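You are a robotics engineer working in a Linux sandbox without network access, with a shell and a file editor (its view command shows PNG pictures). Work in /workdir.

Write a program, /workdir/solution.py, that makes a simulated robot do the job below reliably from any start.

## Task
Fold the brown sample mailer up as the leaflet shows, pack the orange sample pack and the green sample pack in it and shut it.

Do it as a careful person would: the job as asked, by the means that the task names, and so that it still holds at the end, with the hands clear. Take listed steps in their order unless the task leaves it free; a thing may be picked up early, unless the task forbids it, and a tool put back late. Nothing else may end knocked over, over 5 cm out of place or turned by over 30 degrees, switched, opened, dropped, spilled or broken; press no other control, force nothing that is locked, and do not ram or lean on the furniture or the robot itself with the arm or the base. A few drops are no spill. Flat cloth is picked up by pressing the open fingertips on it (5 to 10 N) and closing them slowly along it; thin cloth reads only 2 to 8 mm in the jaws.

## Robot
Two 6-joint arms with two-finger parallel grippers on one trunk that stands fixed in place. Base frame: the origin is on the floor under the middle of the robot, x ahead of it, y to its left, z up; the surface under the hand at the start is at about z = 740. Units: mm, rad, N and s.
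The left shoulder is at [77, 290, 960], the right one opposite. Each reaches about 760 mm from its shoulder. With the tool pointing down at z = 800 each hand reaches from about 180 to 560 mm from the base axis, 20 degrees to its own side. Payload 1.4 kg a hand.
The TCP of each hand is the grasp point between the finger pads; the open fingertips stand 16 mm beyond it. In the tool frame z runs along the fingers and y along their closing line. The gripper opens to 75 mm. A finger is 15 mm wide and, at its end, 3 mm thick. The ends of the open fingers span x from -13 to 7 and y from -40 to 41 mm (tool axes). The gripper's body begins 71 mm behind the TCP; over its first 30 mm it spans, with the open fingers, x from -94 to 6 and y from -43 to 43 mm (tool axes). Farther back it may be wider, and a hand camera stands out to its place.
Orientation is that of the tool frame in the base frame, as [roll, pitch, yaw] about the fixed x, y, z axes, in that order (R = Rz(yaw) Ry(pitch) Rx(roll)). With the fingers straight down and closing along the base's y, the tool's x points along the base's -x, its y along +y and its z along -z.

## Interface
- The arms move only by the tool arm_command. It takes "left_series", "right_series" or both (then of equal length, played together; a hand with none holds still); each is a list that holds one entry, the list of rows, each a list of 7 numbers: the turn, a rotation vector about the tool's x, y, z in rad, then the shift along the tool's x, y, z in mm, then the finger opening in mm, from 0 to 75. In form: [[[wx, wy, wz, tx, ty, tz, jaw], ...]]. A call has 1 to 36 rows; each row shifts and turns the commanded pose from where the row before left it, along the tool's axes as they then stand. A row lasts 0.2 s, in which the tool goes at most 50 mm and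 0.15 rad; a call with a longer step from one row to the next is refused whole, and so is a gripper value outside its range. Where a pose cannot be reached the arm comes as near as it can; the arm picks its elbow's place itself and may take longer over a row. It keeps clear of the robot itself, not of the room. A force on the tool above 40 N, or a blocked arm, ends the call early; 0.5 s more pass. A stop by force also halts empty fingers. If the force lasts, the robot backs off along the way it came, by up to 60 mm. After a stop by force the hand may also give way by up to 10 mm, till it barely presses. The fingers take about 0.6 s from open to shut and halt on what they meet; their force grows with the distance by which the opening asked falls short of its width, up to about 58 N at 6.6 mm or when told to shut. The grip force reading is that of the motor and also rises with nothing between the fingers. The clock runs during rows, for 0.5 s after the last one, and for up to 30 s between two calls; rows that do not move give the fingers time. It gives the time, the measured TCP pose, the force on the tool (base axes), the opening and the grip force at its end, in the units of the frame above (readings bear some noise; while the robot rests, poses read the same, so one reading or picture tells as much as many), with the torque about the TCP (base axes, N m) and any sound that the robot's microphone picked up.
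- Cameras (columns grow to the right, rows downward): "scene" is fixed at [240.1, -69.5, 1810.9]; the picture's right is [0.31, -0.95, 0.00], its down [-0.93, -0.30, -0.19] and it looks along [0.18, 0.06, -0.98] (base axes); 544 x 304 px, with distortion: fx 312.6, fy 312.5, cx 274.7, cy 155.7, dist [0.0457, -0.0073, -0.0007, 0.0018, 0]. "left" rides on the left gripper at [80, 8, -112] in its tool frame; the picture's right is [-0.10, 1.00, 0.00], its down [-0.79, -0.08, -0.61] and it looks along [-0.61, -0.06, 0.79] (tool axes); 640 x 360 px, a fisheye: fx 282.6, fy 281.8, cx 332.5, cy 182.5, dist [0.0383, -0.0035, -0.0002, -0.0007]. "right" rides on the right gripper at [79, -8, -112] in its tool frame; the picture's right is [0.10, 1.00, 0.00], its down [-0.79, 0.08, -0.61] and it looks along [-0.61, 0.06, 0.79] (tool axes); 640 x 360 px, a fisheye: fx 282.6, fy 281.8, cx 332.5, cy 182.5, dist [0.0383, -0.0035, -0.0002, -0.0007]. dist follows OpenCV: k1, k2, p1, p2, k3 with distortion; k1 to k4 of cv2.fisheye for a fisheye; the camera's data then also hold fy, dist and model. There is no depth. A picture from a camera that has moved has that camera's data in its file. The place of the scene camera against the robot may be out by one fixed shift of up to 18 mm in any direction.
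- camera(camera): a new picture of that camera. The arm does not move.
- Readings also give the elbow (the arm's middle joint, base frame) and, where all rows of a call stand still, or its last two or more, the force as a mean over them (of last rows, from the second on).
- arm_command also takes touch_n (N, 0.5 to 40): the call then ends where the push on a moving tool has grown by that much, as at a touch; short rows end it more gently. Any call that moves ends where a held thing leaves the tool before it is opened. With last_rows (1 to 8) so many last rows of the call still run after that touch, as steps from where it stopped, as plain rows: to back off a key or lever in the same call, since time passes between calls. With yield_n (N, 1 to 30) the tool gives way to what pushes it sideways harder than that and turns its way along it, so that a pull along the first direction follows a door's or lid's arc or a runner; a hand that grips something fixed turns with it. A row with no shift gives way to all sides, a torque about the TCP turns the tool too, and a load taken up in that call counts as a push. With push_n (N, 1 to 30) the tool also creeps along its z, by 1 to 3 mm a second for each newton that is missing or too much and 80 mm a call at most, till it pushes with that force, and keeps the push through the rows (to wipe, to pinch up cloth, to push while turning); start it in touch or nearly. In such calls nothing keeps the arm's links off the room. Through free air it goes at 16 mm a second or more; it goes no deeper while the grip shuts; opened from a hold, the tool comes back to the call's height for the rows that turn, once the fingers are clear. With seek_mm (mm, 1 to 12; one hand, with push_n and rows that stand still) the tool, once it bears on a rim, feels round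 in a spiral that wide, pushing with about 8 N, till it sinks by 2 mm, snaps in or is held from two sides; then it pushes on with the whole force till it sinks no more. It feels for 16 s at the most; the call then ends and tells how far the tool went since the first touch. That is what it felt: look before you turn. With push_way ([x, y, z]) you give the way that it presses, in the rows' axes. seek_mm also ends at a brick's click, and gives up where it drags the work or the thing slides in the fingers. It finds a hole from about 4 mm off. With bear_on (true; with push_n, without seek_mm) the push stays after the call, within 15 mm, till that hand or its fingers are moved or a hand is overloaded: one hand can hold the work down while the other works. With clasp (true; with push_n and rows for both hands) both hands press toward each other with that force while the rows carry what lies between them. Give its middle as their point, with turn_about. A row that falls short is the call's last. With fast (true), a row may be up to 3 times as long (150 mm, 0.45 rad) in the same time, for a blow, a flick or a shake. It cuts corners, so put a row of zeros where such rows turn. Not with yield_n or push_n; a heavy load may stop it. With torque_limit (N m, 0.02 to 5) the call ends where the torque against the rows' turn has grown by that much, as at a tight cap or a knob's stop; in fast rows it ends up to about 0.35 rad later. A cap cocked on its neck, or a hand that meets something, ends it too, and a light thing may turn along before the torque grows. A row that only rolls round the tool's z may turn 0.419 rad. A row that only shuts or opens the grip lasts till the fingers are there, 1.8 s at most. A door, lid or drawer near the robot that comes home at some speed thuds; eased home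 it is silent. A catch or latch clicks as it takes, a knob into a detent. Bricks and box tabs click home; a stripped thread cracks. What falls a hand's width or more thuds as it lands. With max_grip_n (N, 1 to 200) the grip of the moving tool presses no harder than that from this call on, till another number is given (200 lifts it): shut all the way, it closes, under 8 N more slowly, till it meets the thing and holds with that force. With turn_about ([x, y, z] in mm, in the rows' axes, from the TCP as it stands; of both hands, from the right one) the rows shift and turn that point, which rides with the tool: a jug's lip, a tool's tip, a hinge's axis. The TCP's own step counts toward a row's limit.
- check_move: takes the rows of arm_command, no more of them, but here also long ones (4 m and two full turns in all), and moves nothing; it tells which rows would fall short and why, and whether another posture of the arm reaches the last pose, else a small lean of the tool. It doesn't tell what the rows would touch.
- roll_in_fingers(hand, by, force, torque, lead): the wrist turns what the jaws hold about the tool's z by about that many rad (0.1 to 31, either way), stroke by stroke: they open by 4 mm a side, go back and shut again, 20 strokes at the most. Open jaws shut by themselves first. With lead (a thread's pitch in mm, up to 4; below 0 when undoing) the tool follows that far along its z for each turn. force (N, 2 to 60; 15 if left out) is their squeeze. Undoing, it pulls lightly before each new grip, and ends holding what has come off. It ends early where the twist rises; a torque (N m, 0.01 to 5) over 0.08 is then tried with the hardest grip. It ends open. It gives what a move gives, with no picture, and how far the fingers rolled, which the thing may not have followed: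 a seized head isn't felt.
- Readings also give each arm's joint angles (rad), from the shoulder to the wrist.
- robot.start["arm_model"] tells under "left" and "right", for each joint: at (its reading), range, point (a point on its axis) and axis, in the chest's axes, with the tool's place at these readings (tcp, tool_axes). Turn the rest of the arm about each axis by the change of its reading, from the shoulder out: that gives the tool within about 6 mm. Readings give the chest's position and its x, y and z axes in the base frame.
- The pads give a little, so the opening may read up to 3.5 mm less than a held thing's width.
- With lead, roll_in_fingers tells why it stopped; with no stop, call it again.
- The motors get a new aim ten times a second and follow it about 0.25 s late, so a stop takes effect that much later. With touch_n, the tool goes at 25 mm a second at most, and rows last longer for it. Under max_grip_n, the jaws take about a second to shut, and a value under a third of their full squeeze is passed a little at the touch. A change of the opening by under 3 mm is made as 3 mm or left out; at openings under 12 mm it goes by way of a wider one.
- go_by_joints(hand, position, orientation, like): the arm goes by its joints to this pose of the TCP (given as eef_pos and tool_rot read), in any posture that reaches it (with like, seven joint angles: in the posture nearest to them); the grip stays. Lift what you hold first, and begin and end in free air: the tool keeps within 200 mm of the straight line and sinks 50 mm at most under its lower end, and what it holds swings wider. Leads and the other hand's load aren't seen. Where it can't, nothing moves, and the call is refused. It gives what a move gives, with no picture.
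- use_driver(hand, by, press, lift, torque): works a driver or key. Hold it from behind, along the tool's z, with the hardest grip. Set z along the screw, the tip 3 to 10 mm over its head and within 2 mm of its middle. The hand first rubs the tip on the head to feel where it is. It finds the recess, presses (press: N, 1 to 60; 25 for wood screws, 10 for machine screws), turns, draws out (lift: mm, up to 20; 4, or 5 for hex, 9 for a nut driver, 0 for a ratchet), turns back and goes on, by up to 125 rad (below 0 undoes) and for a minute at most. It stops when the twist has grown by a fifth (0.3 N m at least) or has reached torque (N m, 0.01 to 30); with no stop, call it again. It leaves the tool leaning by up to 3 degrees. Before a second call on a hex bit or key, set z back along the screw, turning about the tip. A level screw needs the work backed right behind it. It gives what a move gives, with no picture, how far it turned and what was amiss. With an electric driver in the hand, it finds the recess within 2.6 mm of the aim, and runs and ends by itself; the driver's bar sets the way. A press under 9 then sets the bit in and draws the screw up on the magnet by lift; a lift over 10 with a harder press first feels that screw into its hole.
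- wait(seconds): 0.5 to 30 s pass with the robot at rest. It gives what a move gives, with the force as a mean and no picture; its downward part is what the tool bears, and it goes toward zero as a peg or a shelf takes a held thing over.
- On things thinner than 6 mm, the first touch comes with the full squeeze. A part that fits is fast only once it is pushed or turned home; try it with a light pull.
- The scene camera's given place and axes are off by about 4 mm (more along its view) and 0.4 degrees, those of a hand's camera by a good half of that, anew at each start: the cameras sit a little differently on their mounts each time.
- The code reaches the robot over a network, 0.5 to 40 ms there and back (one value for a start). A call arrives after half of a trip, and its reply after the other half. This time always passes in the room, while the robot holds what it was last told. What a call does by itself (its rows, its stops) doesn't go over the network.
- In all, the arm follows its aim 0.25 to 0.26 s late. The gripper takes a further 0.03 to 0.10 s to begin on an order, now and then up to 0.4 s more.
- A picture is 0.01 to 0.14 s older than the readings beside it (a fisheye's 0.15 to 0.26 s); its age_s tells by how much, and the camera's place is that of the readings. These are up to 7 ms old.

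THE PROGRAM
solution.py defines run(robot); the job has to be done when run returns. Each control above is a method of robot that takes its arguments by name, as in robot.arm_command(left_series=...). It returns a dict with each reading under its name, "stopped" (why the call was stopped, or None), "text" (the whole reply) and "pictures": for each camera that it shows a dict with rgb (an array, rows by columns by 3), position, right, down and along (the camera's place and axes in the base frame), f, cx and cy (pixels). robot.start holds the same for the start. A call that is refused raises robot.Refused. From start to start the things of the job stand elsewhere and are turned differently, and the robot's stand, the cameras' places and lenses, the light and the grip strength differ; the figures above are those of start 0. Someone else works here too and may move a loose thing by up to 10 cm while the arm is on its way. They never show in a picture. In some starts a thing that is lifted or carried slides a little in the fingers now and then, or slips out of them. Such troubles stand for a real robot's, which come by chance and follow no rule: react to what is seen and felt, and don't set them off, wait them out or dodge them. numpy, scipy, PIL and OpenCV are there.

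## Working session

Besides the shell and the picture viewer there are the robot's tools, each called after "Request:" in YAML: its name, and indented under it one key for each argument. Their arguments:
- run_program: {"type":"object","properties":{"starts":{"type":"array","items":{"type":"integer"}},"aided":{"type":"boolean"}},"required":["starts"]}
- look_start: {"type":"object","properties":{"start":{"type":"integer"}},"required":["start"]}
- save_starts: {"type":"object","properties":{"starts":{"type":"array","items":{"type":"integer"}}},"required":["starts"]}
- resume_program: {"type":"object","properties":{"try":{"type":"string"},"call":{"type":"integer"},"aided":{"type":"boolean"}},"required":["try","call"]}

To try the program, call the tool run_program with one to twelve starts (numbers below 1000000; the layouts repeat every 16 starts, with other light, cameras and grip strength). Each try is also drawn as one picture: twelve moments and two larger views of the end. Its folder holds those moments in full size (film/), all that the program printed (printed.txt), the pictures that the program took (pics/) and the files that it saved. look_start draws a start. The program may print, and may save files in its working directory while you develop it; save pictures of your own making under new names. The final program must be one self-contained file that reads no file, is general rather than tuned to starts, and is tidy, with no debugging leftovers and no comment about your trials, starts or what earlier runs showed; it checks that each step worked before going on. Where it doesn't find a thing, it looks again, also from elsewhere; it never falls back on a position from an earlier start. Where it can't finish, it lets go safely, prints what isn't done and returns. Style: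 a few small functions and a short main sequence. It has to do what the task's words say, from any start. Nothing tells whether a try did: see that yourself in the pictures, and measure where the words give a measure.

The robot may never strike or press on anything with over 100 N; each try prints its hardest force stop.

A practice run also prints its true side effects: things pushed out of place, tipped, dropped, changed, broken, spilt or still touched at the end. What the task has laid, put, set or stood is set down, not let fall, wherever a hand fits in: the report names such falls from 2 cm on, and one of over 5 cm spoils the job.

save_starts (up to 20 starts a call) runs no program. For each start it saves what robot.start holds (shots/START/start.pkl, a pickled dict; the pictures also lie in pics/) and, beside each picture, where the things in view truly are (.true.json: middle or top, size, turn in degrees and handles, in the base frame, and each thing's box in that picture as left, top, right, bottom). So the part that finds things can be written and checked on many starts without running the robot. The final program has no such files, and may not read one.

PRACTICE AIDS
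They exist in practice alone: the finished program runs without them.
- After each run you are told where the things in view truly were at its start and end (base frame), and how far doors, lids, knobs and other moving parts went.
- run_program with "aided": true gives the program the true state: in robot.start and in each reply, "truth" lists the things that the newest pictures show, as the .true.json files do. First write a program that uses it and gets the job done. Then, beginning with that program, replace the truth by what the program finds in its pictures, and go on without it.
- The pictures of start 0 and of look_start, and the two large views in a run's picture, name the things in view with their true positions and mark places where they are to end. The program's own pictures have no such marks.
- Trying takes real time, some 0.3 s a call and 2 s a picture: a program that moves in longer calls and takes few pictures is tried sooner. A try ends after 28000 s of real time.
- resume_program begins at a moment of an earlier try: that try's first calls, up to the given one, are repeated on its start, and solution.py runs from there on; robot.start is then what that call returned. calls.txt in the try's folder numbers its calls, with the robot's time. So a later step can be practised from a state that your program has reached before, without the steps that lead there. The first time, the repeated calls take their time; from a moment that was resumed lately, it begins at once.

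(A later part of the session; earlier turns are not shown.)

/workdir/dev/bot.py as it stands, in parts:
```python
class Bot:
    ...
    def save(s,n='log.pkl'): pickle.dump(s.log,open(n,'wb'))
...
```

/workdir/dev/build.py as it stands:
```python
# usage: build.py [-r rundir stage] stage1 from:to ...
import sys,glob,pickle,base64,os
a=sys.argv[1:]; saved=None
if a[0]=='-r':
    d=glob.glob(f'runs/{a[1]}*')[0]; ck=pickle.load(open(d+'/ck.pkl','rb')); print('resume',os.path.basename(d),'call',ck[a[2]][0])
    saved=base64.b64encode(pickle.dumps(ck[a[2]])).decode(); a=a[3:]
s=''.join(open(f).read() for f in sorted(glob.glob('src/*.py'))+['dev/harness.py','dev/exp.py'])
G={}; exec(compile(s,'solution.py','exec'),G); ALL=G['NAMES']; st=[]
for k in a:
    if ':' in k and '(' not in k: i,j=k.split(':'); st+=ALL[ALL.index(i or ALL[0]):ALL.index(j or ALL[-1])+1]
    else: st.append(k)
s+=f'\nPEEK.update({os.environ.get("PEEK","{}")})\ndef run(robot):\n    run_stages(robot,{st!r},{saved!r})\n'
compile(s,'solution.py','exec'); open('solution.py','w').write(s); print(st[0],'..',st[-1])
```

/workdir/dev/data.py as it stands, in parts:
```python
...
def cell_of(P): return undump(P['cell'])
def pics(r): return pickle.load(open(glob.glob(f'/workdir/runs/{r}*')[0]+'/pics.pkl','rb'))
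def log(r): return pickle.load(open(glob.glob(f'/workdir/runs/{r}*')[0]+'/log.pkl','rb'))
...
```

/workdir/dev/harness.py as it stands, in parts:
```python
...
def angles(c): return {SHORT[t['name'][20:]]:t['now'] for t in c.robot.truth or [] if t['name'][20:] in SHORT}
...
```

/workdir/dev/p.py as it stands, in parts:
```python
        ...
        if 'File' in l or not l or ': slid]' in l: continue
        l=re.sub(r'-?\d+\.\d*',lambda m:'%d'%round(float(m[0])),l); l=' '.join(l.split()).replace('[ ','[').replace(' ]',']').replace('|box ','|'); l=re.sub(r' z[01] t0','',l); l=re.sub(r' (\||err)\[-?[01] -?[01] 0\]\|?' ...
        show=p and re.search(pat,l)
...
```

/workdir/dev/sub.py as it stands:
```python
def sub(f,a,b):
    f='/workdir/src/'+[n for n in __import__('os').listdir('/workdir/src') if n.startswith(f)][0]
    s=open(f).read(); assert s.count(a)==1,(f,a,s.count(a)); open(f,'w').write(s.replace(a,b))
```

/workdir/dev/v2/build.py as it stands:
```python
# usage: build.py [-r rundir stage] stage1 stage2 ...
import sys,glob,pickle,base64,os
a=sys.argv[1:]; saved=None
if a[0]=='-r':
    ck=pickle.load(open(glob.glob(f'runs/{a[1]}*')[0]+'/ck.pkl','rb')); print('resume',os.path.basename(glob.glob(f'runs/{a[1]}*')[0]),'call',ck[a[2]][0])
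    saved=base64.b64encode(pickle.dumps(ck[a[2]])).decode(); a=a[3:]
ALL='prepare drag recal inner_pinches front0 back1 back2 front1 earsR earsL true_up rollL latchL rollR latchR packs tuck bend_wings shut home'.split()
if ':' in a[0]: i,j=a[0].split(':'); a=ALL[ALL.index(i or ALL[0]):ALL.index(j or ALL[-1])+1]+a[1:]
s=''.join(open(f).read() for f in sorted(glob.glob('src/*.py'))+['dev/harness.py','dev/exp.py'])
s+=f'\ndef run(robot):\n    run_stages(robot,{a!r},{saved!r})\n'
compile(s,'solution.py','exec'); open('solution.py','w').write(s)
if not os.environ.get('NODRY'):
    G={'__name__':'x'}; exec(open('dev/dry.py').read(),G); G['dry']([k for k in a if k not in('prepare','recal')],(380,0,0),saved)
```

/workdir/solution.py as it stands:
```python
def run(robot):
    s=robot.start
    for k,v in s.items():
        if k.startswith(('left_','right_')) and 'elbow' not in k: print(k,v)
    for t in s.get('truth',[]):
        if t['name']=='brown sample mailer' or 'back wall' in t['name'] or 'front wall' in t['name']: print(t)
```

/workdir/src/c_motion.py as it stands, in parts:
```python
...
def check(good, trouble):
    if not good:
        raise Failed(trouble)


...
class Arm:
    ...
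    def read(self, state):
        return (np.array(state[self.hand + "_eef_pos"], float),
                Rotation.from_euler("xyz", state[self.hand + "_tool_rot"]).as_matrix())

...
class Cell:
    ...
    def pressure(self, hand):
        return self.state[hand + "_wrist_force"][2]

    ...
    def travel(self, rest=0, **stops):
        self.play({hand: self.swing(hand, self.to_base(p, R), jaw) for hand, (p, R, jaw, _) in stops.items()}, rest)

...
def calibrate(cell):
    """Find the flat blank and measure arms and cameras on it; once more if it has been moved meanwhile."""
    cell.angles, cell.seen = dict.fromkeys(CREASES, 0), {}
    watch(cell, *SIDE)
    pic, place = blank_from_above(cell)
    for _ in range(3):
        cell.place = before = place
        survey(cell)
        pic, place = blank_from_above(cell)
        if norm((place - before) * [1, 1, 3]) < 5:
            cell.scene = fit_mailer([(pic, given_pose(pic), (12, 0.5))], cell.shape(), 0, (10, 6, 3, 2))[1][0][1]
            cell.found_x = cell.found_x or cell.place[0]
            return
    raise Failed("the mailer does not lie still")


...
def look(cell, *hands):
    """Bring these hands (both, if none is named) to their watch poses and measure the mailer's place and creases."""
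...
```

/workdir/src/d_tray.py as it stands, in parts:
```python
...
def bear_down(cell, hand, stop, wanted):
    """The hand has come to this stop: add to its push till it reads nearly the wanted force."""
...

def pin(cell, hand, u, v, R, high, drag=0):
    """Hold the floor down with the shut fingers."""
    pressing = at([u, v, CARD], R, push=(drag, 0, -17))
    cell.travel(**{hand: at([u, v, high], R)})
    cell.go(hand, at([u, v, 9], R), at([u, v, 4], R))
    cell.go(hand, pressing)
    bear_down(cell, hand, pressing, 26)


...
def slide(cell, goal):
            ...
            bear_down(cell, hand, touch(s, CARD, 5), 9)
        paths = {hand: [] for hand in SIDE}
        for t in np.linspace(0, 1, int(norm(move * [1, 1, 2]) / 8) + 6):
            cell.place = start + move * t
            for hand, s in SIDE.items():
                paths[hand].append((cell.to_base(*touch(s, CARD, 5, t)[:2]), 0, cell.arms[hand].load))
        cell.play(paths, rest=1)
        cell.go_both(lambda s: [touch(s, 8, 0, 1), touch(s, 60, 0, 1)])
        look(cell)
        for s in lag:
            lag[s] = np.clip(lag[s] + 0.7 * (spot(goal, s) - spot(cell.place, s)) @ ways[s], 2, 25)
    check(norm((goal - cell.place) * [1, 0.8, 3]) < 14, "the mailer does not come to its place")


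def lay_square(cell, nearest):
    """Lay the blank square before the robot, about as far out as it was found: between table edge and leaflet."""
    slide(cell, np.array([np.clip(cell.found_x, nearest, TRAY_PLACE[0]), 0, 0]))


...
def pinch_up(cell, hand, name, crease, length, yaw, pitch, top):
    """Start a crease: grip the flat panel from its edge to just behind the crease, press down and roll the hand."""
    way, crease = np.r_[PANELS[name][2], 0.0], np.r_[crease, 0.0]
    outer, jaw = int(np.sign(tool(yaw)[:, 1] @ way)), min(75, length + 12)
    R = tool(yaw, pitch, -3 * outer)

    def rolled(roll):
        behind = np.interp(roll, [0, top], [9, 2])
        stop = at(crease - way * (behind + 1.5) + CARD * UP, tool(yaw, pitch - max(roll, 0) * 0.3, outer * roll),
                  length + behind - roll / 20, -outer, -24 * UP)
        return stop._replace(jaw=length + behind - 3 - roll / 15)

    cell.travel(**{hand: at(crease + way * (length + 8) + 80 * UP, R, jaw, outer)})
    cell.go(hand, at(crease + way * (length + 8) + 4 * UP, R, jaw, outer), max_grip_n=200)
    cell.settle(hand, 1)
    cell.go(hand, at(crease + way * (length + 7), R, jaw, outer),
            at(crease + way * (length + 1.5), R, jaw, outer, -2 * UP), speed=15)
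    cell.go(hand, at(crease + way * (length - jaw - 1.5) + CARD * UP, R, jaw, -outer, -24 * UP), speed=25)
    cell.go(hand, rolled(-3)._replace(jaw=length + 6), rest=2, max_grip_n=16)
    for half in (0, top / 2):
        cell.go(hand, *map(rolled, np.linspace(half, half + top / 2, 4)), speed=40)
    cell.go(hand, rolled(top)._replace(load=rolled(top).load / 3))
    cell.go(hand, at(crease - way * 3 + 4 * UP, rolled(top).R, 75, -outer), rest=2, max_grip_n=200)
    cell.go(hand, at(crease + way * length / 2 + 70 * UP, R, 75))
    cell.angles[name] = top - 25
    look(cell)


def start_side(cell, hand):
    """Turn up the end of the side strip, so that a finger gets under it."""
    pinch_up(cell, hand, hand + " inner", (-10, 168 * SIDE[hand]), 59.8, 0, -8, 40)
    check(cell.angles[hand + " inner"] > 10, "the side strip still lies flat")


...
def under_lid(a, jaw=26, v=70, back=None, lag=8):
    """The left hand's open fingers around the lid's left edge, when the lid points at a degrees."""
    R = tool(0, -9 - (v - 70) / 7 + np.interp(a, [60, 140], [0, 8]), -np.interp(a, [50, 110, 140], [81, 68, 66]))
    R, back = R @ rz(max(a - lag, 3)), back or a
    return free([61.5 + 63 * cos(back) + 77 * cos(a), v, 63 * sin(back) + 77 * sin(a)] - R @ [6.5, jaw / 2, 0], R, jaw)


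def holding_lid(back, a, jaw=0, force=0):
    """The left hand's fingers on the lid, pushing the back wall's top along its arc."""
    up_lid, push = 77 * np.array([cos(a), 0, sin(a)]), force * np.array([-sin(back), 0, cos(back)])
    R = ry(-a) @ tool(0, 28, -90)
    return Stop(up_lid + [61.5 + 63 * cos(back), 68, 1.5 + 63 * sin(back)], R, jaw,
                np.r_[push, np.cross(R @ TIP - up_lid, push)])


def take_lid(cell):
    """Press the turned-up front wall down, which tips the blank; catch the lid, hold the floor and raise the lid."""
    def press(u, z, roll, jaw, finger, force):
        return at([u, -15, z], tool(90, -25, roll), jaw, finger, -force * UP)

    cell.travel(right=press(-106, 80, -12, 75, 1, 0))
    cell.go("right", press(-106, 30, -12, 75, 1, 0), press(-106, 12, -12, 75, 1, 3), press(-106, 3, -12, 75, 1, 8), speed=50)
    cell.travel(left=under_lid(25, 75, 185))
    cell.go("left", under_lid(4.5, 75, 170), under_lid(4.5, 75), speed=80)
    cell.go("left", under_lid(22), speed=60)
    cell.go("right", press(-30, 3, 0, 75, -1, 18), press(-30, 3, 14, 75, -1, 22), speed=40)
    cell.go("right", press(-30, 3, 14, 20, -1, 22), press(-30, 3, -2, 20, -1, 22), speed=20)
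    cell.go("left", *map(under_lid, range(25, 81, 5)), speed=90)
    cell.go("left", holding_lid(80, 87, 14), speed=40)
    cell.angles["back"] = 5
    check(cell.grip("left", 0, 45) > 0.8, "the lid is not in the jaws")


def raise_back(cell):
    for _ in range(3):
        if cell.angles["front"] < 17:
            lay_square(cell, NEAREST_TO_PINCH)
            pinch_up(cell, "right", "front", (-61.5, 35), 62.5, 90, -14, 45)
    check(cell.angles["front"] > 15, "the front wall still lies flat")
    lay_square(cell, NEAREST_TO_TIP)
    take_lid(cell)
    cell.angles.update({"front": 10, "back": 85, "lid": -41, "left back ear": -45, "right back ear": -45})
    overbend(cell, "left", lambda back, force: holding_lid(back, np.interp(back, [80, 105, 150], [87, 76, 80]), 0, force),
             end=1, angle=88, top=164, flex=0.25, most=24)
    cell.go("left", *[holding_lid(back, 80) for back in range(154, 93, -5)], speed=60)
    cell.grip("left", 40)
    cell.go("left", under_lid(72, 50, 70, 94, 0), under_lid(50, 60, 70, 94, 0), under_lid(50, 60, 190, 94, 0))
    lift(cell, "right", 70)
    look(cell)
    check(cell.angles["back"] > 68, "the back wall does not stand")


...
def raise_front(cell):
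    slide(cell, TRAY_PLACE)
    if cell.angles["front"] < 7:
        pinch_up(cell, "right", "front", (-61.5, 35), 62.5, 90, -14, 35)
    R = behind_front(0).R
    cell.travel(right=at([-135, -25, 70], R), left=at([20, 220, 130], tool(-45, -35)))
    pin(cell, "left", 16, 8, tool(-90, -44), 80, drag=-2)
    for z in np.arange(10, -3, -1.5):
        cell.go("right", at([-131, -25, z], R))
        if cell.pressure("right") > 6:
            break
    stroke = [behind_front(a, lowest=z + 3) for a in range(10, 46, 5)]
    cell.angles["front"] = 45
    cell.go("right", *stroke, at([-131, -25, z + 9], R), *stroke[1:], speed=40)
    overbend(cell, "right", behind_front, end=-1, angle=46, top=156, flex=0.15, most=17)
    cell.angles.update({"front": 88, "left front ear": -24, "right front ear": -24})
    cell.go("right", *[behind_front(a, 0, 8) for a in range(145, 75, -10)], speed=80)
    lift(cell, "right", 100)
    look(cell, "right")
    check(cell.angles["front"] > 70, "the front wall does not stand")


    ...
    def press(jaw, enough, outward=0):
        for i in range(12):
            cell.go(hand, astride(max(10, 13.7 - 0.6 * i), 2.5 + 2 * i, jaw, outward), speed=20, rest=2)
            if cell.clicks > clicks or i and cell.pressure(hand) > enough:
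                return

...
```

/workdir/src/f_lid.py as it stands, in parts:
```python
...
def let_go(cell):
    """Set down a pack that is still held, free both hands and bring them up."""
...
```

Request:
resume_program:
  try: "125_start104"
  call: 328
  aided: true

```text
start 104: the program ran to its end; ended at 492 s after 0 calls; force stops 1, the hardest at 40 N; side effects: sample mailer is still touched; sample mailer left dust is still touched; picture: runs/127_start104/film.png
truly, at the start (base frame, mm): brown sample mailer middle [374.0, 146.0, 741.0], turned -128.0 degrees; orange sample pack middle [479.0, 496.0, 749.0], turned 142.0 degrees; brown sample mailer inside top [377.0, 144.0, 743.0], turned -128.0 degrees; green sample pack middle [417.0, -227.0, 749.0], turned -145.0 degrees; brown sample mailer left front ear middle [375.0, 299.0, 741.0], turned to -0.0 degrees (shut 90.0, open 0.0); brown sample mailer right lid wing middle [454.0, -55.0, 741.0], turned to 0.0 degrees (shut 90.0, open 0.0); brown sample mailer front wall middle [300.0, 202.0, 741.0], turned to 0.0 degrees (shut 90.0, open 0.0); brown sample mailer right inner wall middle [252.0, -12.0, 741.0], turned to 0.0 degrees (shut 90.0, open 0.0); brown sample mailer right back ear middle [372.0, -7.0, 741.0], turned to 0.0 degrees (shut 90.0, open 0.0); brown sample mailer left inner wall middle [495.0, 304.0, 741.0], turned to 0.0 degrees (shut 90.0, open 0.0); brown sample mailer left wall top middle [474.0, 277.0, 741.0], turned to 0.0 degrees (shut 90.0, open 0.0)
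truly, at the end (base frame, mm): brown sample mailer middle [366.0, -2.0, 741.0], turned -90.0 degrees; orange sample pack middle [369.0, 440.0, 749.0], turned -180.0 degrees; brown sample mailer inside top [370.0, -2.0, 743.0], turned -90.0 degrees; green sample pack middle [415.0, -383.0, 749.0], turned -179.0 degrees; brown sample mailer left lid wing middle [412.0, 107.0, 864.0], turned to 22.5 degrees (shut 90.0, open 0.0); brown sample mailer front wall middle [274.0, -2.0, 749.0], turned to 13.5 degrees (shut 90.0, open 0.0); brown sample mailer lid middle [421.0, -2.0, 864.0], turned to 6.5 degrees (shut 90.0, open 0.0); brown sample mailer right front ear middle [275.0, -124.0, 749.0], turned to 0.4 degrees (shut 90.0, open 0.0); brown sample mailer tuck flap middle [412.0, -2.0, 951.0], turned to -0.1 degrees (shut 90.0, open 0.0); brown sample mailer right outer wall middle [366.0, -132.0, 742.0], turned to 0.5 degrees (shut 90.0, open 0.0); brown sample mailer back wall middle [428.0, -2.0, 773.0], turned to 89.6 degrees (shut 90.0, open 0.0); brown sample mailer left back ear middle [428.0, 121.0, 772.0], turned to 0.0 degrees (shut 90.0, open 0.0); brown sample mailer right back ear middle [428.0, -124.0, 772.0], turned to 0.0 degrees (shut 90.0, open 0.0); brown sample mailer right wall top middle [366.0, -166.0, 742.0], turned to -0.0 degrees (shut 90.0, open 0.0); brown sample mailer left front ear middle [275.0, 121.0, 749.0], turned to 0.0 degrees (shut 90.0, open 0.0); brown sample mailer right lid wing middle [421.0, -112.0, 865.0], turned to 0.0 degrees (shut 90.0, open 0.0)
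truly, parts that move: brown sample mailer left front ear turns from 90 (shut) to 0 (open) degrees: -0 at the start, -0 to -0 on the way, 0 at the end; brown sample mailer right lid wing turns from 90 (shut) to 0 (open) degrees: 0 at the start, 0 to 0 on the way, 0 at the end; brown sample mailer front wall turns from 90 (shut) to 0 (open) degrees: 0 at the start, 0 to 65.3 on the way, 13.5 at the end; brown sample mailer right inner wall turns from 90 (shut) to 0 (open) degrees: 0 at the start, -0.1 to 41.3 on the way, 16.3 at the end; brown sample mailer right back ear turns from 90 (shut) to 0 (open) degrees: 0 at the start, 0 to 0 on the way, 0 at the end; brown sample mailer left inner wall turns from 90 (shut) to 0 (open) degrees: 0 at the start, -0.1 to 43.5 on the way, 15.3 at the end; brown sample mailer left wall top turns from 90 (shut) to 0 (open) degrees: 0 at the start, -0.9 to 11.3 on the way, -0 at the end; brown sample mailer left outer wall turns from 90 (shut) to 0 (open) degrees: 0 at the start, -0.1 to 1.7 on the way, 0.5 at the end
left_eef_pos [445.8, 75.7, 893.5]
left_tool_rot [-2.435, 1.204, 2.464]
left_wrist_force [4.1, -0.8, -0.9]
left_ft_torque [-0.04, 0.02, -0.07]
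left_finger_gap 26.2
left_grasp_force 0.1
left_joint angles [0.201, 0.461, 0.0, 2.089, -0.297, 0.445, -0.389]
right_eef_pos [317.3, -28.0, 754.2]
right_tool_rot [-3.11, 0.405, -1.492]
right_wrist_force [0.1, -2.6, 30.4]
right_ft_torque [0.01, 0.09, 0.12]
right_finger_gap 20.3
right_grasp_force 0.0
right_joint angles [0.77, 0.572, 0.0, 2.072, 0.206, 1.285, -0.829]
{'name': 'brown sample mailer', 'centre': [366.0, -2.0, 741.0], 'size': [196.0, 123.0, 3.0], 'yaw': -90.0, 'tilt': 0, 'foot_top_z': [740.0, 743.0]}
{'name': 'brown sample mailer front wall', 'centre': [274.0, -2.0, 749.0], 'moves': 'turns', 'axis': [0.0, 1.0, 0.0], 'pivot': [304.0, -2.0, 741.0], 'now': 13.5, 'shut_open': [90.0, 0.0]}
{'name': 'brown sample mailer back wall', 'centre': [428.0, -2.0, 773.0], 'moves': 'turns', 'axis': [0.0, -1.0, 0.0], 'pivot': [427.0, -2.0, 742.0], 'now': 89.6, 'shut_open': [90.0, 0.0]}
```

```bash
cd /workdir; for d in runs/12[0346]_*; do echo "$d $(grep -B1 -m1 ' take_lid' $d/log.txt | head -1 | grep -o ' F=[0-9()]*') $(grep ' take_lid' $d/log.txt | sed -n '1p;2p;6p;7p' | sed -E 's/ *[0-9]+ take_lid: R\[[^]]*\]//; s/ g[0-9]+\/[0-9]+//; s/\|box \[[^]]*\]//; s/ (L|R)[A-Za-z]+=-?[0-9]+//g; s/ (T|lid|B)=-?[0-9]+//g; s/\.[0-9]*//g' | tr '\n' ';')"; done | cut -c1-230; grep -n "def lid_direction" -A4 src/f_lid.py; cat dev/sub.py
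```

```text
runs/120_start10  F=21  e[-5 -4 0] f[2 3 0]  z1 t0| F=20; e[-6 -8 -4] f[-2 -2 20]  z11 t10| F=10; e[-5 -7 -5] f[ 0 -1 22]  z1 t0| F=13; e[-14 -9 -6] f[ 0 -2 27]  z1 t0| F=13;
runs/120_start11  F=24  e[-4 -5 -7] f[ 2 2 -1]  z1 t0| F=23; e[ -5 -9 -10] f[0 2 9]  z8 t1| F=-15; e[ -6 -11 -9] f[-2 -1 29]  z0 t0| F=0; e[-13 -12 -9] f[ 1 -3 34]  z0 t0| F=0;
runs/120_start12  F=23  e[-3 -5 -4] f[ 1 2 -1]  z1 t0| F=19; e[ -7 -10 -7] f[-2 -5 32]  z9 t8| F=8; e[ -5 -11 -8] f[-1 -1 28]  z0 t0| F=10; e[-10 -13 -8] f[ 1 -3 29]  z1 t0| F=10;
runs/120_start13  
runs/120_start14  F=21  e[-2 -2 -6] f[ 2 3 -1]  z1 t0| F=19; e[ -6 -10 -8] f[-3 -7 36]  z9 t8| F=8; e[ -5 -11 -10] f[-1 -2 30]  z0 t0| F=10; e[-10 -13 -9 ] f[ 0 -3 31]  z1 t0| F=10;
runs/120_start15  F=21  e[-5 -5 -3] f[2 2 0]  z1 t0| F=20; e[-4 -9 -4 ] f[-2 -4 29]  z11 t10| F=9; e[ -4 -10 -7 ] f[ 0 -2 26]  z0 t0| F=11; e[ -9 -12 -6] f[ 0 -2 28]  z1 t0| F=11;
runs/120_start9  F=25  e[-4 -4 -2] f[2 3 0]  z1 t0| F=20; e[ -9 -15 -9 ] f[0 0 6]  z18 t16| F=7;213 take_lid: L[194 68 67] e[0 0 1] f[-1 0 0] R[-75 -28 6] e[ -7 -13 -7] f[-2 0 0] g75/0  z17 t15| F=7;214 take_lid: L[195 68 66] e[1 
runs/123_start9  
runs/124_start1  F=19  e[-3 -4 -3] f[1 1 2]  z1 t0| F=18; e[-5 -8 -5] f[-4 -4 30]  z10 t9| F=8; e[ -6 -11 -10] f[ 0 -1 26]  z0 t0| F=11; e[-13 -13 -11] f[ 0 0 28]  z1 t0| F=11;
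runs/124_start11  F=21  e[-3 -4 -2] f[0 0 2]  z1 t0| F=20; e[-6 -9 -5 ] f[-3 -4 16]  z11 t9| F=9; e[ -6 -10 -6] f[ 0 -1 26]  z0 t0| F=11; e[-13 -12 -7] f[ 0 -1 27]  z0 t0| F=11;
runs/124_start13  F=21  e[-3 -5 -2] f[2 2 0]  z1 t0| F=20; e[-7 -7 -4] f[-2 -5 23]  z11 t9| F=9; e[ -6 -10 -8 ] f[-2 -1 26]  z0 t0| F=11; e[-13 -12 -8] f[ 1 0 28]  z1 t0| F=11;
runs/124_start16  F=21  e[-4 -5 -2] f[2 3 0]  z0 t0| F=19; e[-5 -8 -3] f[-3 -7 26]  z10 t8| F=8; e[ -5 -10 -7 ] f[-1 -2 27]  z0 t0| F=10; e[-11 -12 -7] f[ 1 -3 28]  z1 t0| F=10;
runs/124_start19  F=29  e[-4 -5 -3] f[ 2 3 -1]  z1 t0| F=29; e[-5 -9 -4] f[-2 -4 27]  z15 t14| F=14; e[ -5 -11 -7] f[-2 -1 27]  z0 t0| F=13; e[-13 -13 -7] f[-1 -2 28]  z1 t0| F=14;
runs/124_start20  F=19  e[-2 -4 -3] f[3 2 0]  z1 t0| F=19; e[ -4 -10 -3] f[-2 -4 23]  z11 t9| F=9; e[ -4 -12 -7] f[ 0 -1 26]  z0 t0| F=10; e[-11 -14 -7 ] f[ 0 -1 28]  z1 t0| F=10;
runs/124_start25  F=36  e[-4 -3 -5] f[-1 0 1]  z1 t0| F=36; e[-5 -8 -6] f[-4 -5 32]  z19 t17| F=17; e[ -4 -10 -10] f[-1 -2 28]  z0 t0| F=14; e[-11 -11 -10] f[ 0 -2 33]  z1 t0| F=15;
runs/124_start6  F=19  e[-5 -6 -4] f[2 2 0]  z1 t0| F=19; e[-7 -8 -4 ] f[-3 -5 26]  z10 t9| F=9; e[ -8 -11 -7] f[ 0 0 27]  z0 t0| F=11; e[-16 -12 -8] f[ 0 -1 29]  z1 t0| F=11;
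runs/126_start101  F=20  e[-2 -5 -0] f[ 1 3 -1]  z1 t0| F=19; e[ -3 -10 -3] f[-2 -2 19]  z10 t9| F=8; e[ -1 -10 -4] f[ 0 -1 25]  z0 t0| F=11; e[ -9 -13 -6 ] f[ 0 -3 27]  z1 t0| F=11;
runs/126_start103  F=18  e[-3 -7 -5] f[ 1 2 -1]  z1 t0| F=16; e[-3 -8 -1] f[ 1 -1 5]  z9 t7| F=7;296 take_lid: L[207 64 49] e[1 0 1] f[-5 1 3]  z10 t9| F=9;297 take_lid: L[195 67 66] e[ 0 -0 0 ] f[ 4 -1 -4]  z17 t15| F=15;
runs/126_start104  F=20  e[-2 -5 -1] f[2 2 0]  z1 t0| F=20; e[-5 -8 -4] f[-2 -5 25]  z11 t9| F=9; e[ -6 -11 -8] f[ 0 -2 27]  z0 t0| F=10; e[-13 -12 -7] f[-1 -2 27]  z1 t0| F=10;
runs/126_start106  F=27  e[-4 -6 -1] f[ 3 2 -1]  z1 t0| F=27; e[-5 -9 -4] f[-2 -4 20]  z15 t13| F=13; e[ -6 -11 -6] f[ 0 0 27]  z0 t0| F=13; e[-12 -12 -7 ] f[ 1 -2 27]  z1 t0| F=13;
5:def lid_direction(cell):
6-    return cell.angles["back"] + cell.angles["lid"]
7-
8-
9-def on_lid(a, along, v, inward=0):
def sub(f,a,b):
    f='/workdir/src/'+[n for n in __import__('os').listdir('/workdir/src') if n.startswith(f)][0]
    s=open(f).read(); assert s.count(a)==1,(f,a,s.count(a)); open(f,'w').write(s.replace(a,b))
```

```bash
cd /workdir && python3 - <<'EOF'
exec(open('dev/sub.py').read())
sub('d_','''def pin(cell, hand, u, v, R, high, drag=0):''','''def touch_down(cell, hand, stop_at, high, low, force):
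    """Lower the hand step by step till it bears with this force; gives the height that it was told last."""
    for z in np.arange(high, low, -1.5):
        cell.go(hand, stop_at(z))
        if cell.pressure(hand) > force:
            break
    return z


def pin(cell, hand, u, v, R, high, drag=0):''')
sub('d_','''    for z in np.arange(10, -3, -1.5):
        cell.go("right", at([-131, -25, z], R))
        if cell.pressure("right") > 6:
            break
''','''    z = touch_down(cell, "right", lambda z: at([-131, -25, z], R), 10, -3, 6)
''')
sub('d_','''def take_lid(cell):''','''def lid_rise(cell):
    """How high the lid will be with the front wall pressed down, in degrees about the back wall's crease."""
    return cell.angles["back"] + 0.55 * cell.angles["lid"] + 0.9 * cell.angles["front"]


def take_lid(cell):''')
sub('d_','''    cell.travel(right=press(-106, 80, -12, 75, 1, 0))
    cell.go("right", press(-106, 30, -12, 75, 1, 0), press(-106, 12, -12, 75, 1, 3), press(-106, 3, -12, 75, 1, 8), speed=50)
    cell.travel(left=under_lid(25, 75, 185))
    cell.go("left", under_lid(4.5, 75, 170), under_lid(4.5, 75), speed=80)
    cell.go("left", under_lid(22), speed=60)
    cell.go("right", press(-30, 3, 0, 75, -1, 18), press(-30, 3, 14, 75, -1, 22), speed=40)
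    cell.go("right", press(-30, 3, 14, 20, -1, 22), press(-30, 3, -2, 20, -1, 22), speed=20)
    cell.go("left", *map(under_lid, range(25, 81, 5)), speed=90)
    cell.go("left", holding_lid(80, 87, 14), speed=40)
    cell.angles["back"] = 5
''','''    under, holding_floor = max(4.5, lid_rise(cell) - 14), press(-30, 3, -2, 20, -1, 19)
    cell.travel(right=press(-106, 80, -12, 75, 1, 0))
    cell.go("right", press(-106, 30, -12, 75, 1, 0), press(-106, 16, -12, 75, 1, 3), speed=50)
    touch_down(cell, "right", lambda z: press(-106, z, -12, 75, 1, 3), 12, -2, 9)
    cell.travel(left=under_lid(max(25, under), 75, 185))
    cell.go("left", under_lid(under, 75, 170), under_lid(under, 75), speed=80)
    cell.go("left", under_lid(max(22, under + 9)), speed=60)
    cell.angles["back"] += 5
    cell.go("right", press(-30, 3, 0, 75, -1, 16), press(-30, 3, 14, 75, -1, 19), speed=40)
    cell.go("right", press(-30, 3, 14, 20, -1, 19), holding_floor, speed=20)
    bear_down(cell, "right", holding_floor, 28)
    cell.go("left", *map(under_lid, np.linspace(max(25, under + 12), 80, 12)), speed=90)
    cell.go("left", holding_lid(80, 87, 14), speed=40)
''')
sub('d_','''        if cell.angles["front"] < 17:
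            lay_square''','''        if lid_rise(cell) < 15:
            lay_square''')
sub('d_','''    check(cell.angles["front"] > 15, "the front wall still lies flat")''','''    check(lid_rise(cell) > 13, "the front wall still lies flat")''')
EOF
grep -h -B1 -m1 ' take_lid' runs/12[046]_*/log.txt | grep LOOK | sed -E 's/.*\] //' | grep -oE "(^| )(F|B|lid)=[-0-9()]*" | tr '\n' ' '; echo; grep -n camera runs/125_start106/calls.txt | awk '{print $1}' | cut -d: -f1 | tr '\n' ' ' | cut -c1-700; echo; ls runs/125_start106/pics | grep png | head -40 | tr '\n' ' '
```

```text
F=21  B=0  lid=0 F=24  B=1  lid=-1 F=23  B=1  lid=-1 F=21  B=0  lid=0 F=21  B=0  lid=0 F=25  B=0  lid=0 F=19  B=0  lid=-1 F=21  B=0  lid=0 F=21  B=0  lid=0 F=21  B=0  lid=0 F=29  B=0  lid=-1 F=19  B=0  lid=-1 F=36  B=1  lid=-1 F=19  B=0  lid=0 F=20  B=0  lid=-1 F=18  B=1  lid=-1 F=20  B=0  lid=0 F=27  B=0  lid=0 
2 3 5 7 9 11 13 15 17 19 21 23 25 27 29 31 33 35 37 39 41 43 45 47 49 63 65 67 84 85 86 94 95 96 98 99 101 103 105 107 109 111 113 115 117 119 121 123 125 127 129 131 133 135 137 139 155 156 157 159 160 161 177 178 179 181 182 183 197 198 199 216 217 218 226 227 228 244 245 246 263 264 265 296 297 298 306 307 308 345 346 348 349 357 358 366 367 371 372 373 378 379 387 388 396 397 405 406 408 409 438 439 484 485 486 488 490 492 506 509 510 511 513 515 517 530 533 534 535 542 543 561 562 563 586 587 588 589 590 591 613 614 615 

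000_left.png 000_right.png 000_scene.png 002_scene.png 003_left.png 005_left.png 007_left.png 010_left.png 012_left.png 015_left.png 017_left.png 020_left.png 022_left.png 024_left.png 027_right.png 029_right.png 032_right.png 034_right.png 037_right.png 039_right.png 042_right.png 044_right.png 046_right.png 049_right.png 051_scene.png 053_left.png 056_left.png 058_left.png 076_right.png 079_right.png 081_right.png 102_left.png 103_right.png 104_scene.png 113_left.png 114_right.png 115_scene.png 117_scene.png 118_left.png 120_left.png 
```

```bash
cd /workdir; grep -c "lid_rise" src/d_tray.py; python3 - <<'EOF'
import glob
from PIL import Image
d='runs/125_start106'
calls=[int(l.split()[0]) for l in open(d+'/calls.txt') if 'camera' in l]
P=sorted(glob.glob(d+'/pics/*.png'))[3:]
print(len(calls),len(P))
M=dict(zip(calls,P))
ims=[Image.open(M[n]) for n in (155,177,197)]
print([M[n] for n in (155,177,197)])
W=Image.new('RGB',(1280,720))
for i,im in enumerate(ims): W.paste(im,(640*(i%2),360*(i//2)))
W.save('v/a.png')
EOF
sed -n 140,198p runs/125_start106/calls.txt | awk '{printf "%s:%s ", $1,$2}'
```

```text
4
143 143
['runs/125_start106/pics/181_left.png', 'runs/125_start106/pics/204_left.png', 'runs/125_start106/pics/225_left.png']
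140:209.4 141:210.7 142:211.7 143:212.6 144:213.5 145:214.4 146:215.7 147:216.8 148:218.0 149:219.9 150:221.8 151:223.0 152:224.3 153:226.4 154:230.4 155:230.4 156:230.4 157:230.4 158:232.1 159:232.1 160:232.1 161:232.1 162:235.8 163:237.1 164:238.0 165:238.9 166:239.8 167:240.8 168:242.1 169:243.2 170:244.3 171:246.2 172:248.2 173:249.8 174:251.1 175:253.3 176:257.0 177:257.1 178:257.1 179:257.1 180:258.8 181:258.8 182:258.8 183:258.8 184:262.5 185:263.8 186:264.7 187:265.6 188:266.9 189:268.1 190:269.2 191:271.6 192:273.6 193:274.7 194:276.0 195:278.1 196:281.9 197:281.9 198:281.9 
```

View /workdir/v/a.png

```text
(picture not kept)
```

```bash
cd /workdir && cat > dev/pu.py <<'EOF'
# pu.py RUN...: one line for each pinch_up that missed (all with -a)
import sys,glob,re
import numpy as np
al='-a' in sys.argv; n=0; good=[]
for r in [a for a in sys.argv[1:] if a!='-a']:
  for d in sorted(glob.glob(f'/workdir/runs/{r}*')):
    try: L=open(d+'/log.txt').read().split('\n')
    except OSError: continue
    cur=[];st=''
    for l in L:
        if l.startswith('=='): st=l.split()[1]
        if re.match(r'\d+ pinch_up',l) or cur and (' settle' in l or 'slid' in l): cur.append(l)
        elif cur and 'LOOK' in l:
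            k={'start_sideL':'Li','start_sideR':'Ri'}.get(st,'F'); m=re.search(' '+k+r'=(-?\d+)(?:\((-?\d+)\))?',l); n+=1
            if al or int(m[1])<(11 if k!='F' else 15):
                print(d.split('/')[-1],st,m[0])
                P=[x for x in cur if 'settle' not in x]
                for x in P[2:8]:
                    x=re.sub(r'-?\d+\.\d*',lambda m:'%d'%round(float(m[0])),x); x=' '.join(x.split()).replace('[ ','[').replace(' ]',']')
                    print('    ',re.sub(r' [A-Za-z]+=-?[01]\b| pinch_up:| z[01] t0','',x)[:120])
            cur=[]
print(n,'pinches')
EOF
python3 dev/pu.py 11 12 | head -60
```

```text
117_start8 raise_back  F=9
     188 R[-93 31 2] e[-6 -4 -2] f[-4 -2 6] g75/0 |box [-1 0 0]| Li=18 Ri=18
     189 R[-99 24 -6] e[-13 -11 -9] f[-4 0 29] g75/0 |box [-1 0 0]| Li=18 Ri=18
     190 R[-100 25 -6] e[-11 -10 -9] f[0 0 28] g69/2 |box [-2 0 0]| Li=18 Ri=18
     191 R[-92 27 11] e[-6 -8 -8] f[0 -1 27] g65/8 |box [-2 0 0]| Li=18 Ri=18 F=26
     192 R[-82 29 19] e[-1 -6 -10] f[4 -1 25] g57/0 |box [-2 0 0]| Li=18 Ri=18 F=8
     193 R[-82 31 24] e[-1 -4 -5] f[-3 -3 7] g57/0 |box [-2 0 0]| Li=18 Ri=18 F=8
120_start10 raise_back  F=2
     193 R[-91 31 2] e[-4 -4 -2] f[-3 -3 4] g75/0 |box [0 0 0]| Li=18 Ri=16
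     194 R[-97 25 -6] e[-11 -10 -9] f[0 2 27] g75/0 |box [0 0 0]| Li=18 Ri=16
     195 R[-99 26 -6] e[-11 -9 -9] f[0 1 28] g69/4 |box [-2 0 0]| Li=18 Ri=16
     196 R[-91 28 10] e[-4 -7 -9] f[2 0 28] g64/0 |box [-2 0 0]| Li=18 Ri=16
     197 R[-80 29 20] e[1 -6 -9] f[4 0 25] g60/0 |box [-2 0 0]| Li=18 Ri=16
     198 R[-79 31 24] e[2 -4 -5] f[-2 -3 7] g57/0 |box [-2 0 0]| Li=18 Ri=16
120_start11 raise_front  F=8
     298 R[-88 35 3] e[-1 0 -1] f[-4 -4 1] g75/0 |box [1 -1 0]| Li=15 B=85 LBe=-45 lid=-43 Lw=5
     299 R[-96 29 -5] e[-9 -6 -8] f[4 2 27] g75/0 |box [1 -1 0]| Li=15 B=85 LBe=-45 lid=-43 Lw=5
     300 R[-96 29 -5] e[-8 -6 -8] f[3 0 27] g72/10 |box [1 -1 0]| Li=15 B=84 LBe=-45 lid=-43 Lw=5
     301 R[-89 29 9] e[-1 -6 -7] f[0 0 27] g70/11 |box [1 -1 0]| Li=15 F=22 B=84 LBe=-45 lid=-43 Lw=5
     302 R[-85 31 17] e[0 -4 -7] f[1 -1 27] g64/7 |box [1 -1 0]| Li=15 F=40 B=84 LBe=-45 lid=-43 Lw=5
     303 R[-86 33 21] e[-1 -2 -4] f[3 0 7] g59/0 |box [3 -1 0]| Li=15 F=7 B=84 LBe=-45 lid=-43 Lw=5
124_start16 raise_back  F=1
     186 R[-91 33 2] e[-4 -2 -2] f[-3 -4 3] g75/0 |box [0 0 0]| Li=18 Ri=16
     187 R[-97 28 -6] e[-10 -7 -8] f[1 0 28] g75/0 |box [0 0 0]| Li=18 Ri=16
     188 R[-98 28 -5] e[-10 -7 -8] f[3 0 29] g70/1 |box [-2 0 0]| Li=18 Ri=16
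     189 R[-88 30 11] e[-1 -4 -8] f[0 -1 25] g62/0 |box [-2 0 0]| Li=18 Ri=16
     190 R[-77 32 19] e[4 -3 -10] f[3 -3 27] g58/0 |box [-2 0 0]| Li=18 Ri=16
     191 R[-78 33 24] e[4 -2 -5] f[3 -2 8] g59/0 |box [-2 0 0]| Li=18 Ri=16
124_start19 raise_back  F=14
     174 R[-88 36 4] e[-1 1 0] f[-2 -4 1] g75/0 |box [-1 0 0]| Li=18 Ri=16
     175 R[-95 29 -4] e[-8 -6 -7] f[2 1 26] g75/0 |box [-1 0 0]| Li=18 Ri=16
     176 R[-97 29 -4] e[-9 -6 -7] f[0 0 27] g71/11 |box [-1 0 0]| Li=18 Ri=16
     177 R[-90 30 12] e[-3 -5 -7] f[0 1 24] g66/7 |box [-1 0 0]| Li=18 Ri=16 F=27
     [call 178 stopped: slid]
     178 R[-86 32 26] e[-5 -3 -3] f[6 1 7] g59/0 |box [1 0 -1]| Li=18 Ri=16 F=8
126_start106 raise_back  F=11
     182 R[-88 34 3] e[-1 -1 -1] f[-3 -3 1] g75/0 |box [0 1 0]| Li=16 Ri=16
     183 R[-96 30 -6] e[-9 -5 -9] f[1 1 27] g75/0 |box [0 1 0]| Li=16 Ri=16
     184 R[-97 30 -5] e[-9 -5 -8] f[2 0 27] g70/8 |box [0 1 0]| Li=16 Ri=16
     185 R[-88 31 11] e[-1 -4 -8] f[0 0 27] g68/10 |box [0 1 0]| Li=16 Ri=16 F=27
     186 R[-81 33 19] e[0 -2 -10] f[0 0 24] g58/0 |box [2 1 0]| Li=16 Ri=16 F=9
     187 R[-81 33 24] e[0 -2 -5] f[-5 -4 5] g59/0 |box [3 1 0]| Li=16 Ri=16 F=9
86 pinches
```

```bash
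cd /workdir && python3 - <<'EOF'
exec(open('dev/sub.py').read())
sub('d_','''    pinch_up(cell, hand, hand + " inner", (-10, 168 * SIDE[hand]), 59.8, 0, -8, 40)
    check(cell.angles[hand + " inner"] > 10, "the side strip still lies flat")''','''    for _ in range(3):
        if cell.angles[hand + " inner"] <= 10:
            pinch_up(cell, hand, hand + " inner", (-10, 168 * SIDE[hand]), 59.8, 0, -8, 40)
    check(cell.angles[hand + " inner"] > 10, "the side strip still lies flat")''')
sub('d_','''    cell.angles[name] = top - 25
    look(cell)''','''    look(cell)''')
sub('d_','''    for half in (0, top / 2):''','''    cell.angles[name] = top - 25
    for half in (0, top / 2):''')
EOF
cat > dev/exp.py <<'EOF'

def steep(c):
    for _ in range(3):
        if c.angles["front"] < 34:
            lay_square(c, NEAREST_TO_PINCH)
            pinch_up(c, "right", "front", (-61.5, 35), 62.5, 90, -14, 45)
def half(c):
    lay_square(c, NEAREST_TO_TIP); take_lid(c); let_go(c); look(c)
def threeq(c):
    lay_square(c, NEAREST_TO_TIP); take_lid(c)
    c.angles.update({"front": 10, "back": 85, "lid": -41, "left back ear": -45, "right back ear": -45})
    c.go("left", *[holding_lid(b, 78, 0, 6) for b in range(90, 131, 10)], speed=40); let_go(c); look(c)
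EOF
python3 dev/build.py -r 126_start104 start_sideR steep half threeq raise_back raise_front
```

```text
resume 126_start104 call 215
steep .. raise_front
```

Request:
resume_program:
  try: "126_start104"
  call: 215
  aided: true

```text
start 104: the program ran to its end; ended at 629 s after 222 calls; force stops 0; side effects: sample mailer is still touched; picture: runs/128_start104/film.png
truly, at the start (base frame, mm): brown sample mailer middle [374.0, 146.0, 741.0], turned -128.0 degrees; orange sample pack middle [479.0, 496.0, 749.0], turned 142.0 degrees; brown sample mailer inside top [377.0, 144.0, 743.0], turned -128.0 degrees; green sample pack middle [417.0, -227.0, 749.0], turned -145.0 degrees; brown sample mailer left front ear middle [375.0, 299.0, 741.0], turned to -0.0 degrees (shut 90.0, open 0.0); brown sample mailer right lid wing middle [454.0, -55.0, 741.0], turned to 0.0 degrees (shut 90.0, open 0.0); brown sample mailer front wall middle [300.0, 202.0, 741.0], turned to 0.0 degrees (shut 90.0, open 0.0); brown sample mailer right inner wall middle [252.0, -12.0, 741.0], turned to 0.0 degrees (shut 90.0, open 0.0); brown sample mailer right back ear middle [372.0, -7.0, 741.0], turned to 0.0 degrees (shut 90.0, open 0.0); brown sample mailer left inner wall middle [495.0, 304.0, 741.0], turned to 0.0 degrees (shut 90.0, open 0.0); brown sample mailer left wall top middle [474.0, 277.0, 741.0], turned to 0.0 degrees (shut 90.0, open 0.0)
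truly, at the end (base frame, mm): brown sample mailer middle [392.0, 1.0, 741.0], turned -89.0 degrees; orange sample pack middle [370.0, 440.0, 749.0], turned -180.0 degrees; brown sample mailer inside top [396.0, 1.0, 743.0], turned -89.0 degrees; green sample pack middle [412.0, -383.0, 749.0], turned -179.0 degrees; brown sample mailer back wall middle [455.0, 2.0, 773.0], turned to 86.3 degrees (shut 90.0, open 0.0); brown sample mailer front wall middle [331.0, 0.0, 773.0], turned to 91.2 degrees (shut 90.0, open 0.0); brown sample mailer left outer wall middle [390.0, 131.0, 741.0], turned to 0.0 degrees (shut 90.0, open 0.0); brown sample mailer left back ear middle [472.0, 117.0, 770.0], turned to -43.3 degrees (shut 90.0, open 0.0); brown sample mailer left front ear middle [316.0, 118.0, 772.0], turned to -29.0 degrees (shut 90.0, open 0.0); brown sample mailer lid middle [499.0, 2.0, 848.0], turned to -39.7 degrees (shut 90.0, open 0.0); brown sample mailer left wall top middle [389.0, 165.0, 741.0], turned to -0.0 degrees (shut 90.0, open 0.0); brown sample mailer right outer wall middle [394.0, -129.0, 741.0], turned to 0.0 degrees (shut 90.0, open 0.0); brown sample mailer right back ear middle [476.0, -113.0, 770.0], turned to -43.3 degrees (shut 90.0, open 0.0); brown sample mailer left lid wing middle [497.0, 113.0, 849.0], turned to 1.4 degrees (shut 90.0, open 0.0); brown sample mailer right front ear middle [319.0, -119.0, 772.0], turned to -29.0 degrees (shut 90.0, open 0.0); brown sample mailer left inner wall middle [389.0, 199.0, 750.0], turned to 15.6 degrees (shut 90.0, open 0.0)
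truly, parts that move: brown sample mailer left front ear turns from 90 (shut) to 0 (open) degrees: -0 at the start, -53.8 to -0 on the way, -29 at the end; brown sample mailer right lid wing turns from 90 (shut) to 0 (open) degrees: 0 at the start, 0 to 0 on the way, 0 at the end; brown sample mailer front wall turns from 90 (shut) to 0 (open) degrees: 0 at the start, 0 to 153.6 on the way, 91.2 at the end; brown sample mailer right inner wall turns from 90 (shut) to 0 (open) degrees: 0 at the start, -0.2 to 40.7 on the way, 16 at the end; brown sample mailer right back ear turns from 90 (shut) to 0 (open) degrees: 0 at the start, -76.7 to 0 on the way, -43.3 at the end; brown sample mailer left inner wall turns from 90 (shut) to 0 (open) degrees: 0 at the start, -0.1 to 44.4 on the way, 15.6 at the end; brown sample mailer left wall top turns from 90 (shut) to 0 (open) degrees: 0 at the start, -0.7 to 11.1 on the way, -0 at the end; brown sample mailer left outer wall turns from 90 (shut) to 0 (open) degrees: 0 at the start, -0.2 to 0.8 on the way, 0 at the end
END raise_front 628.6
```

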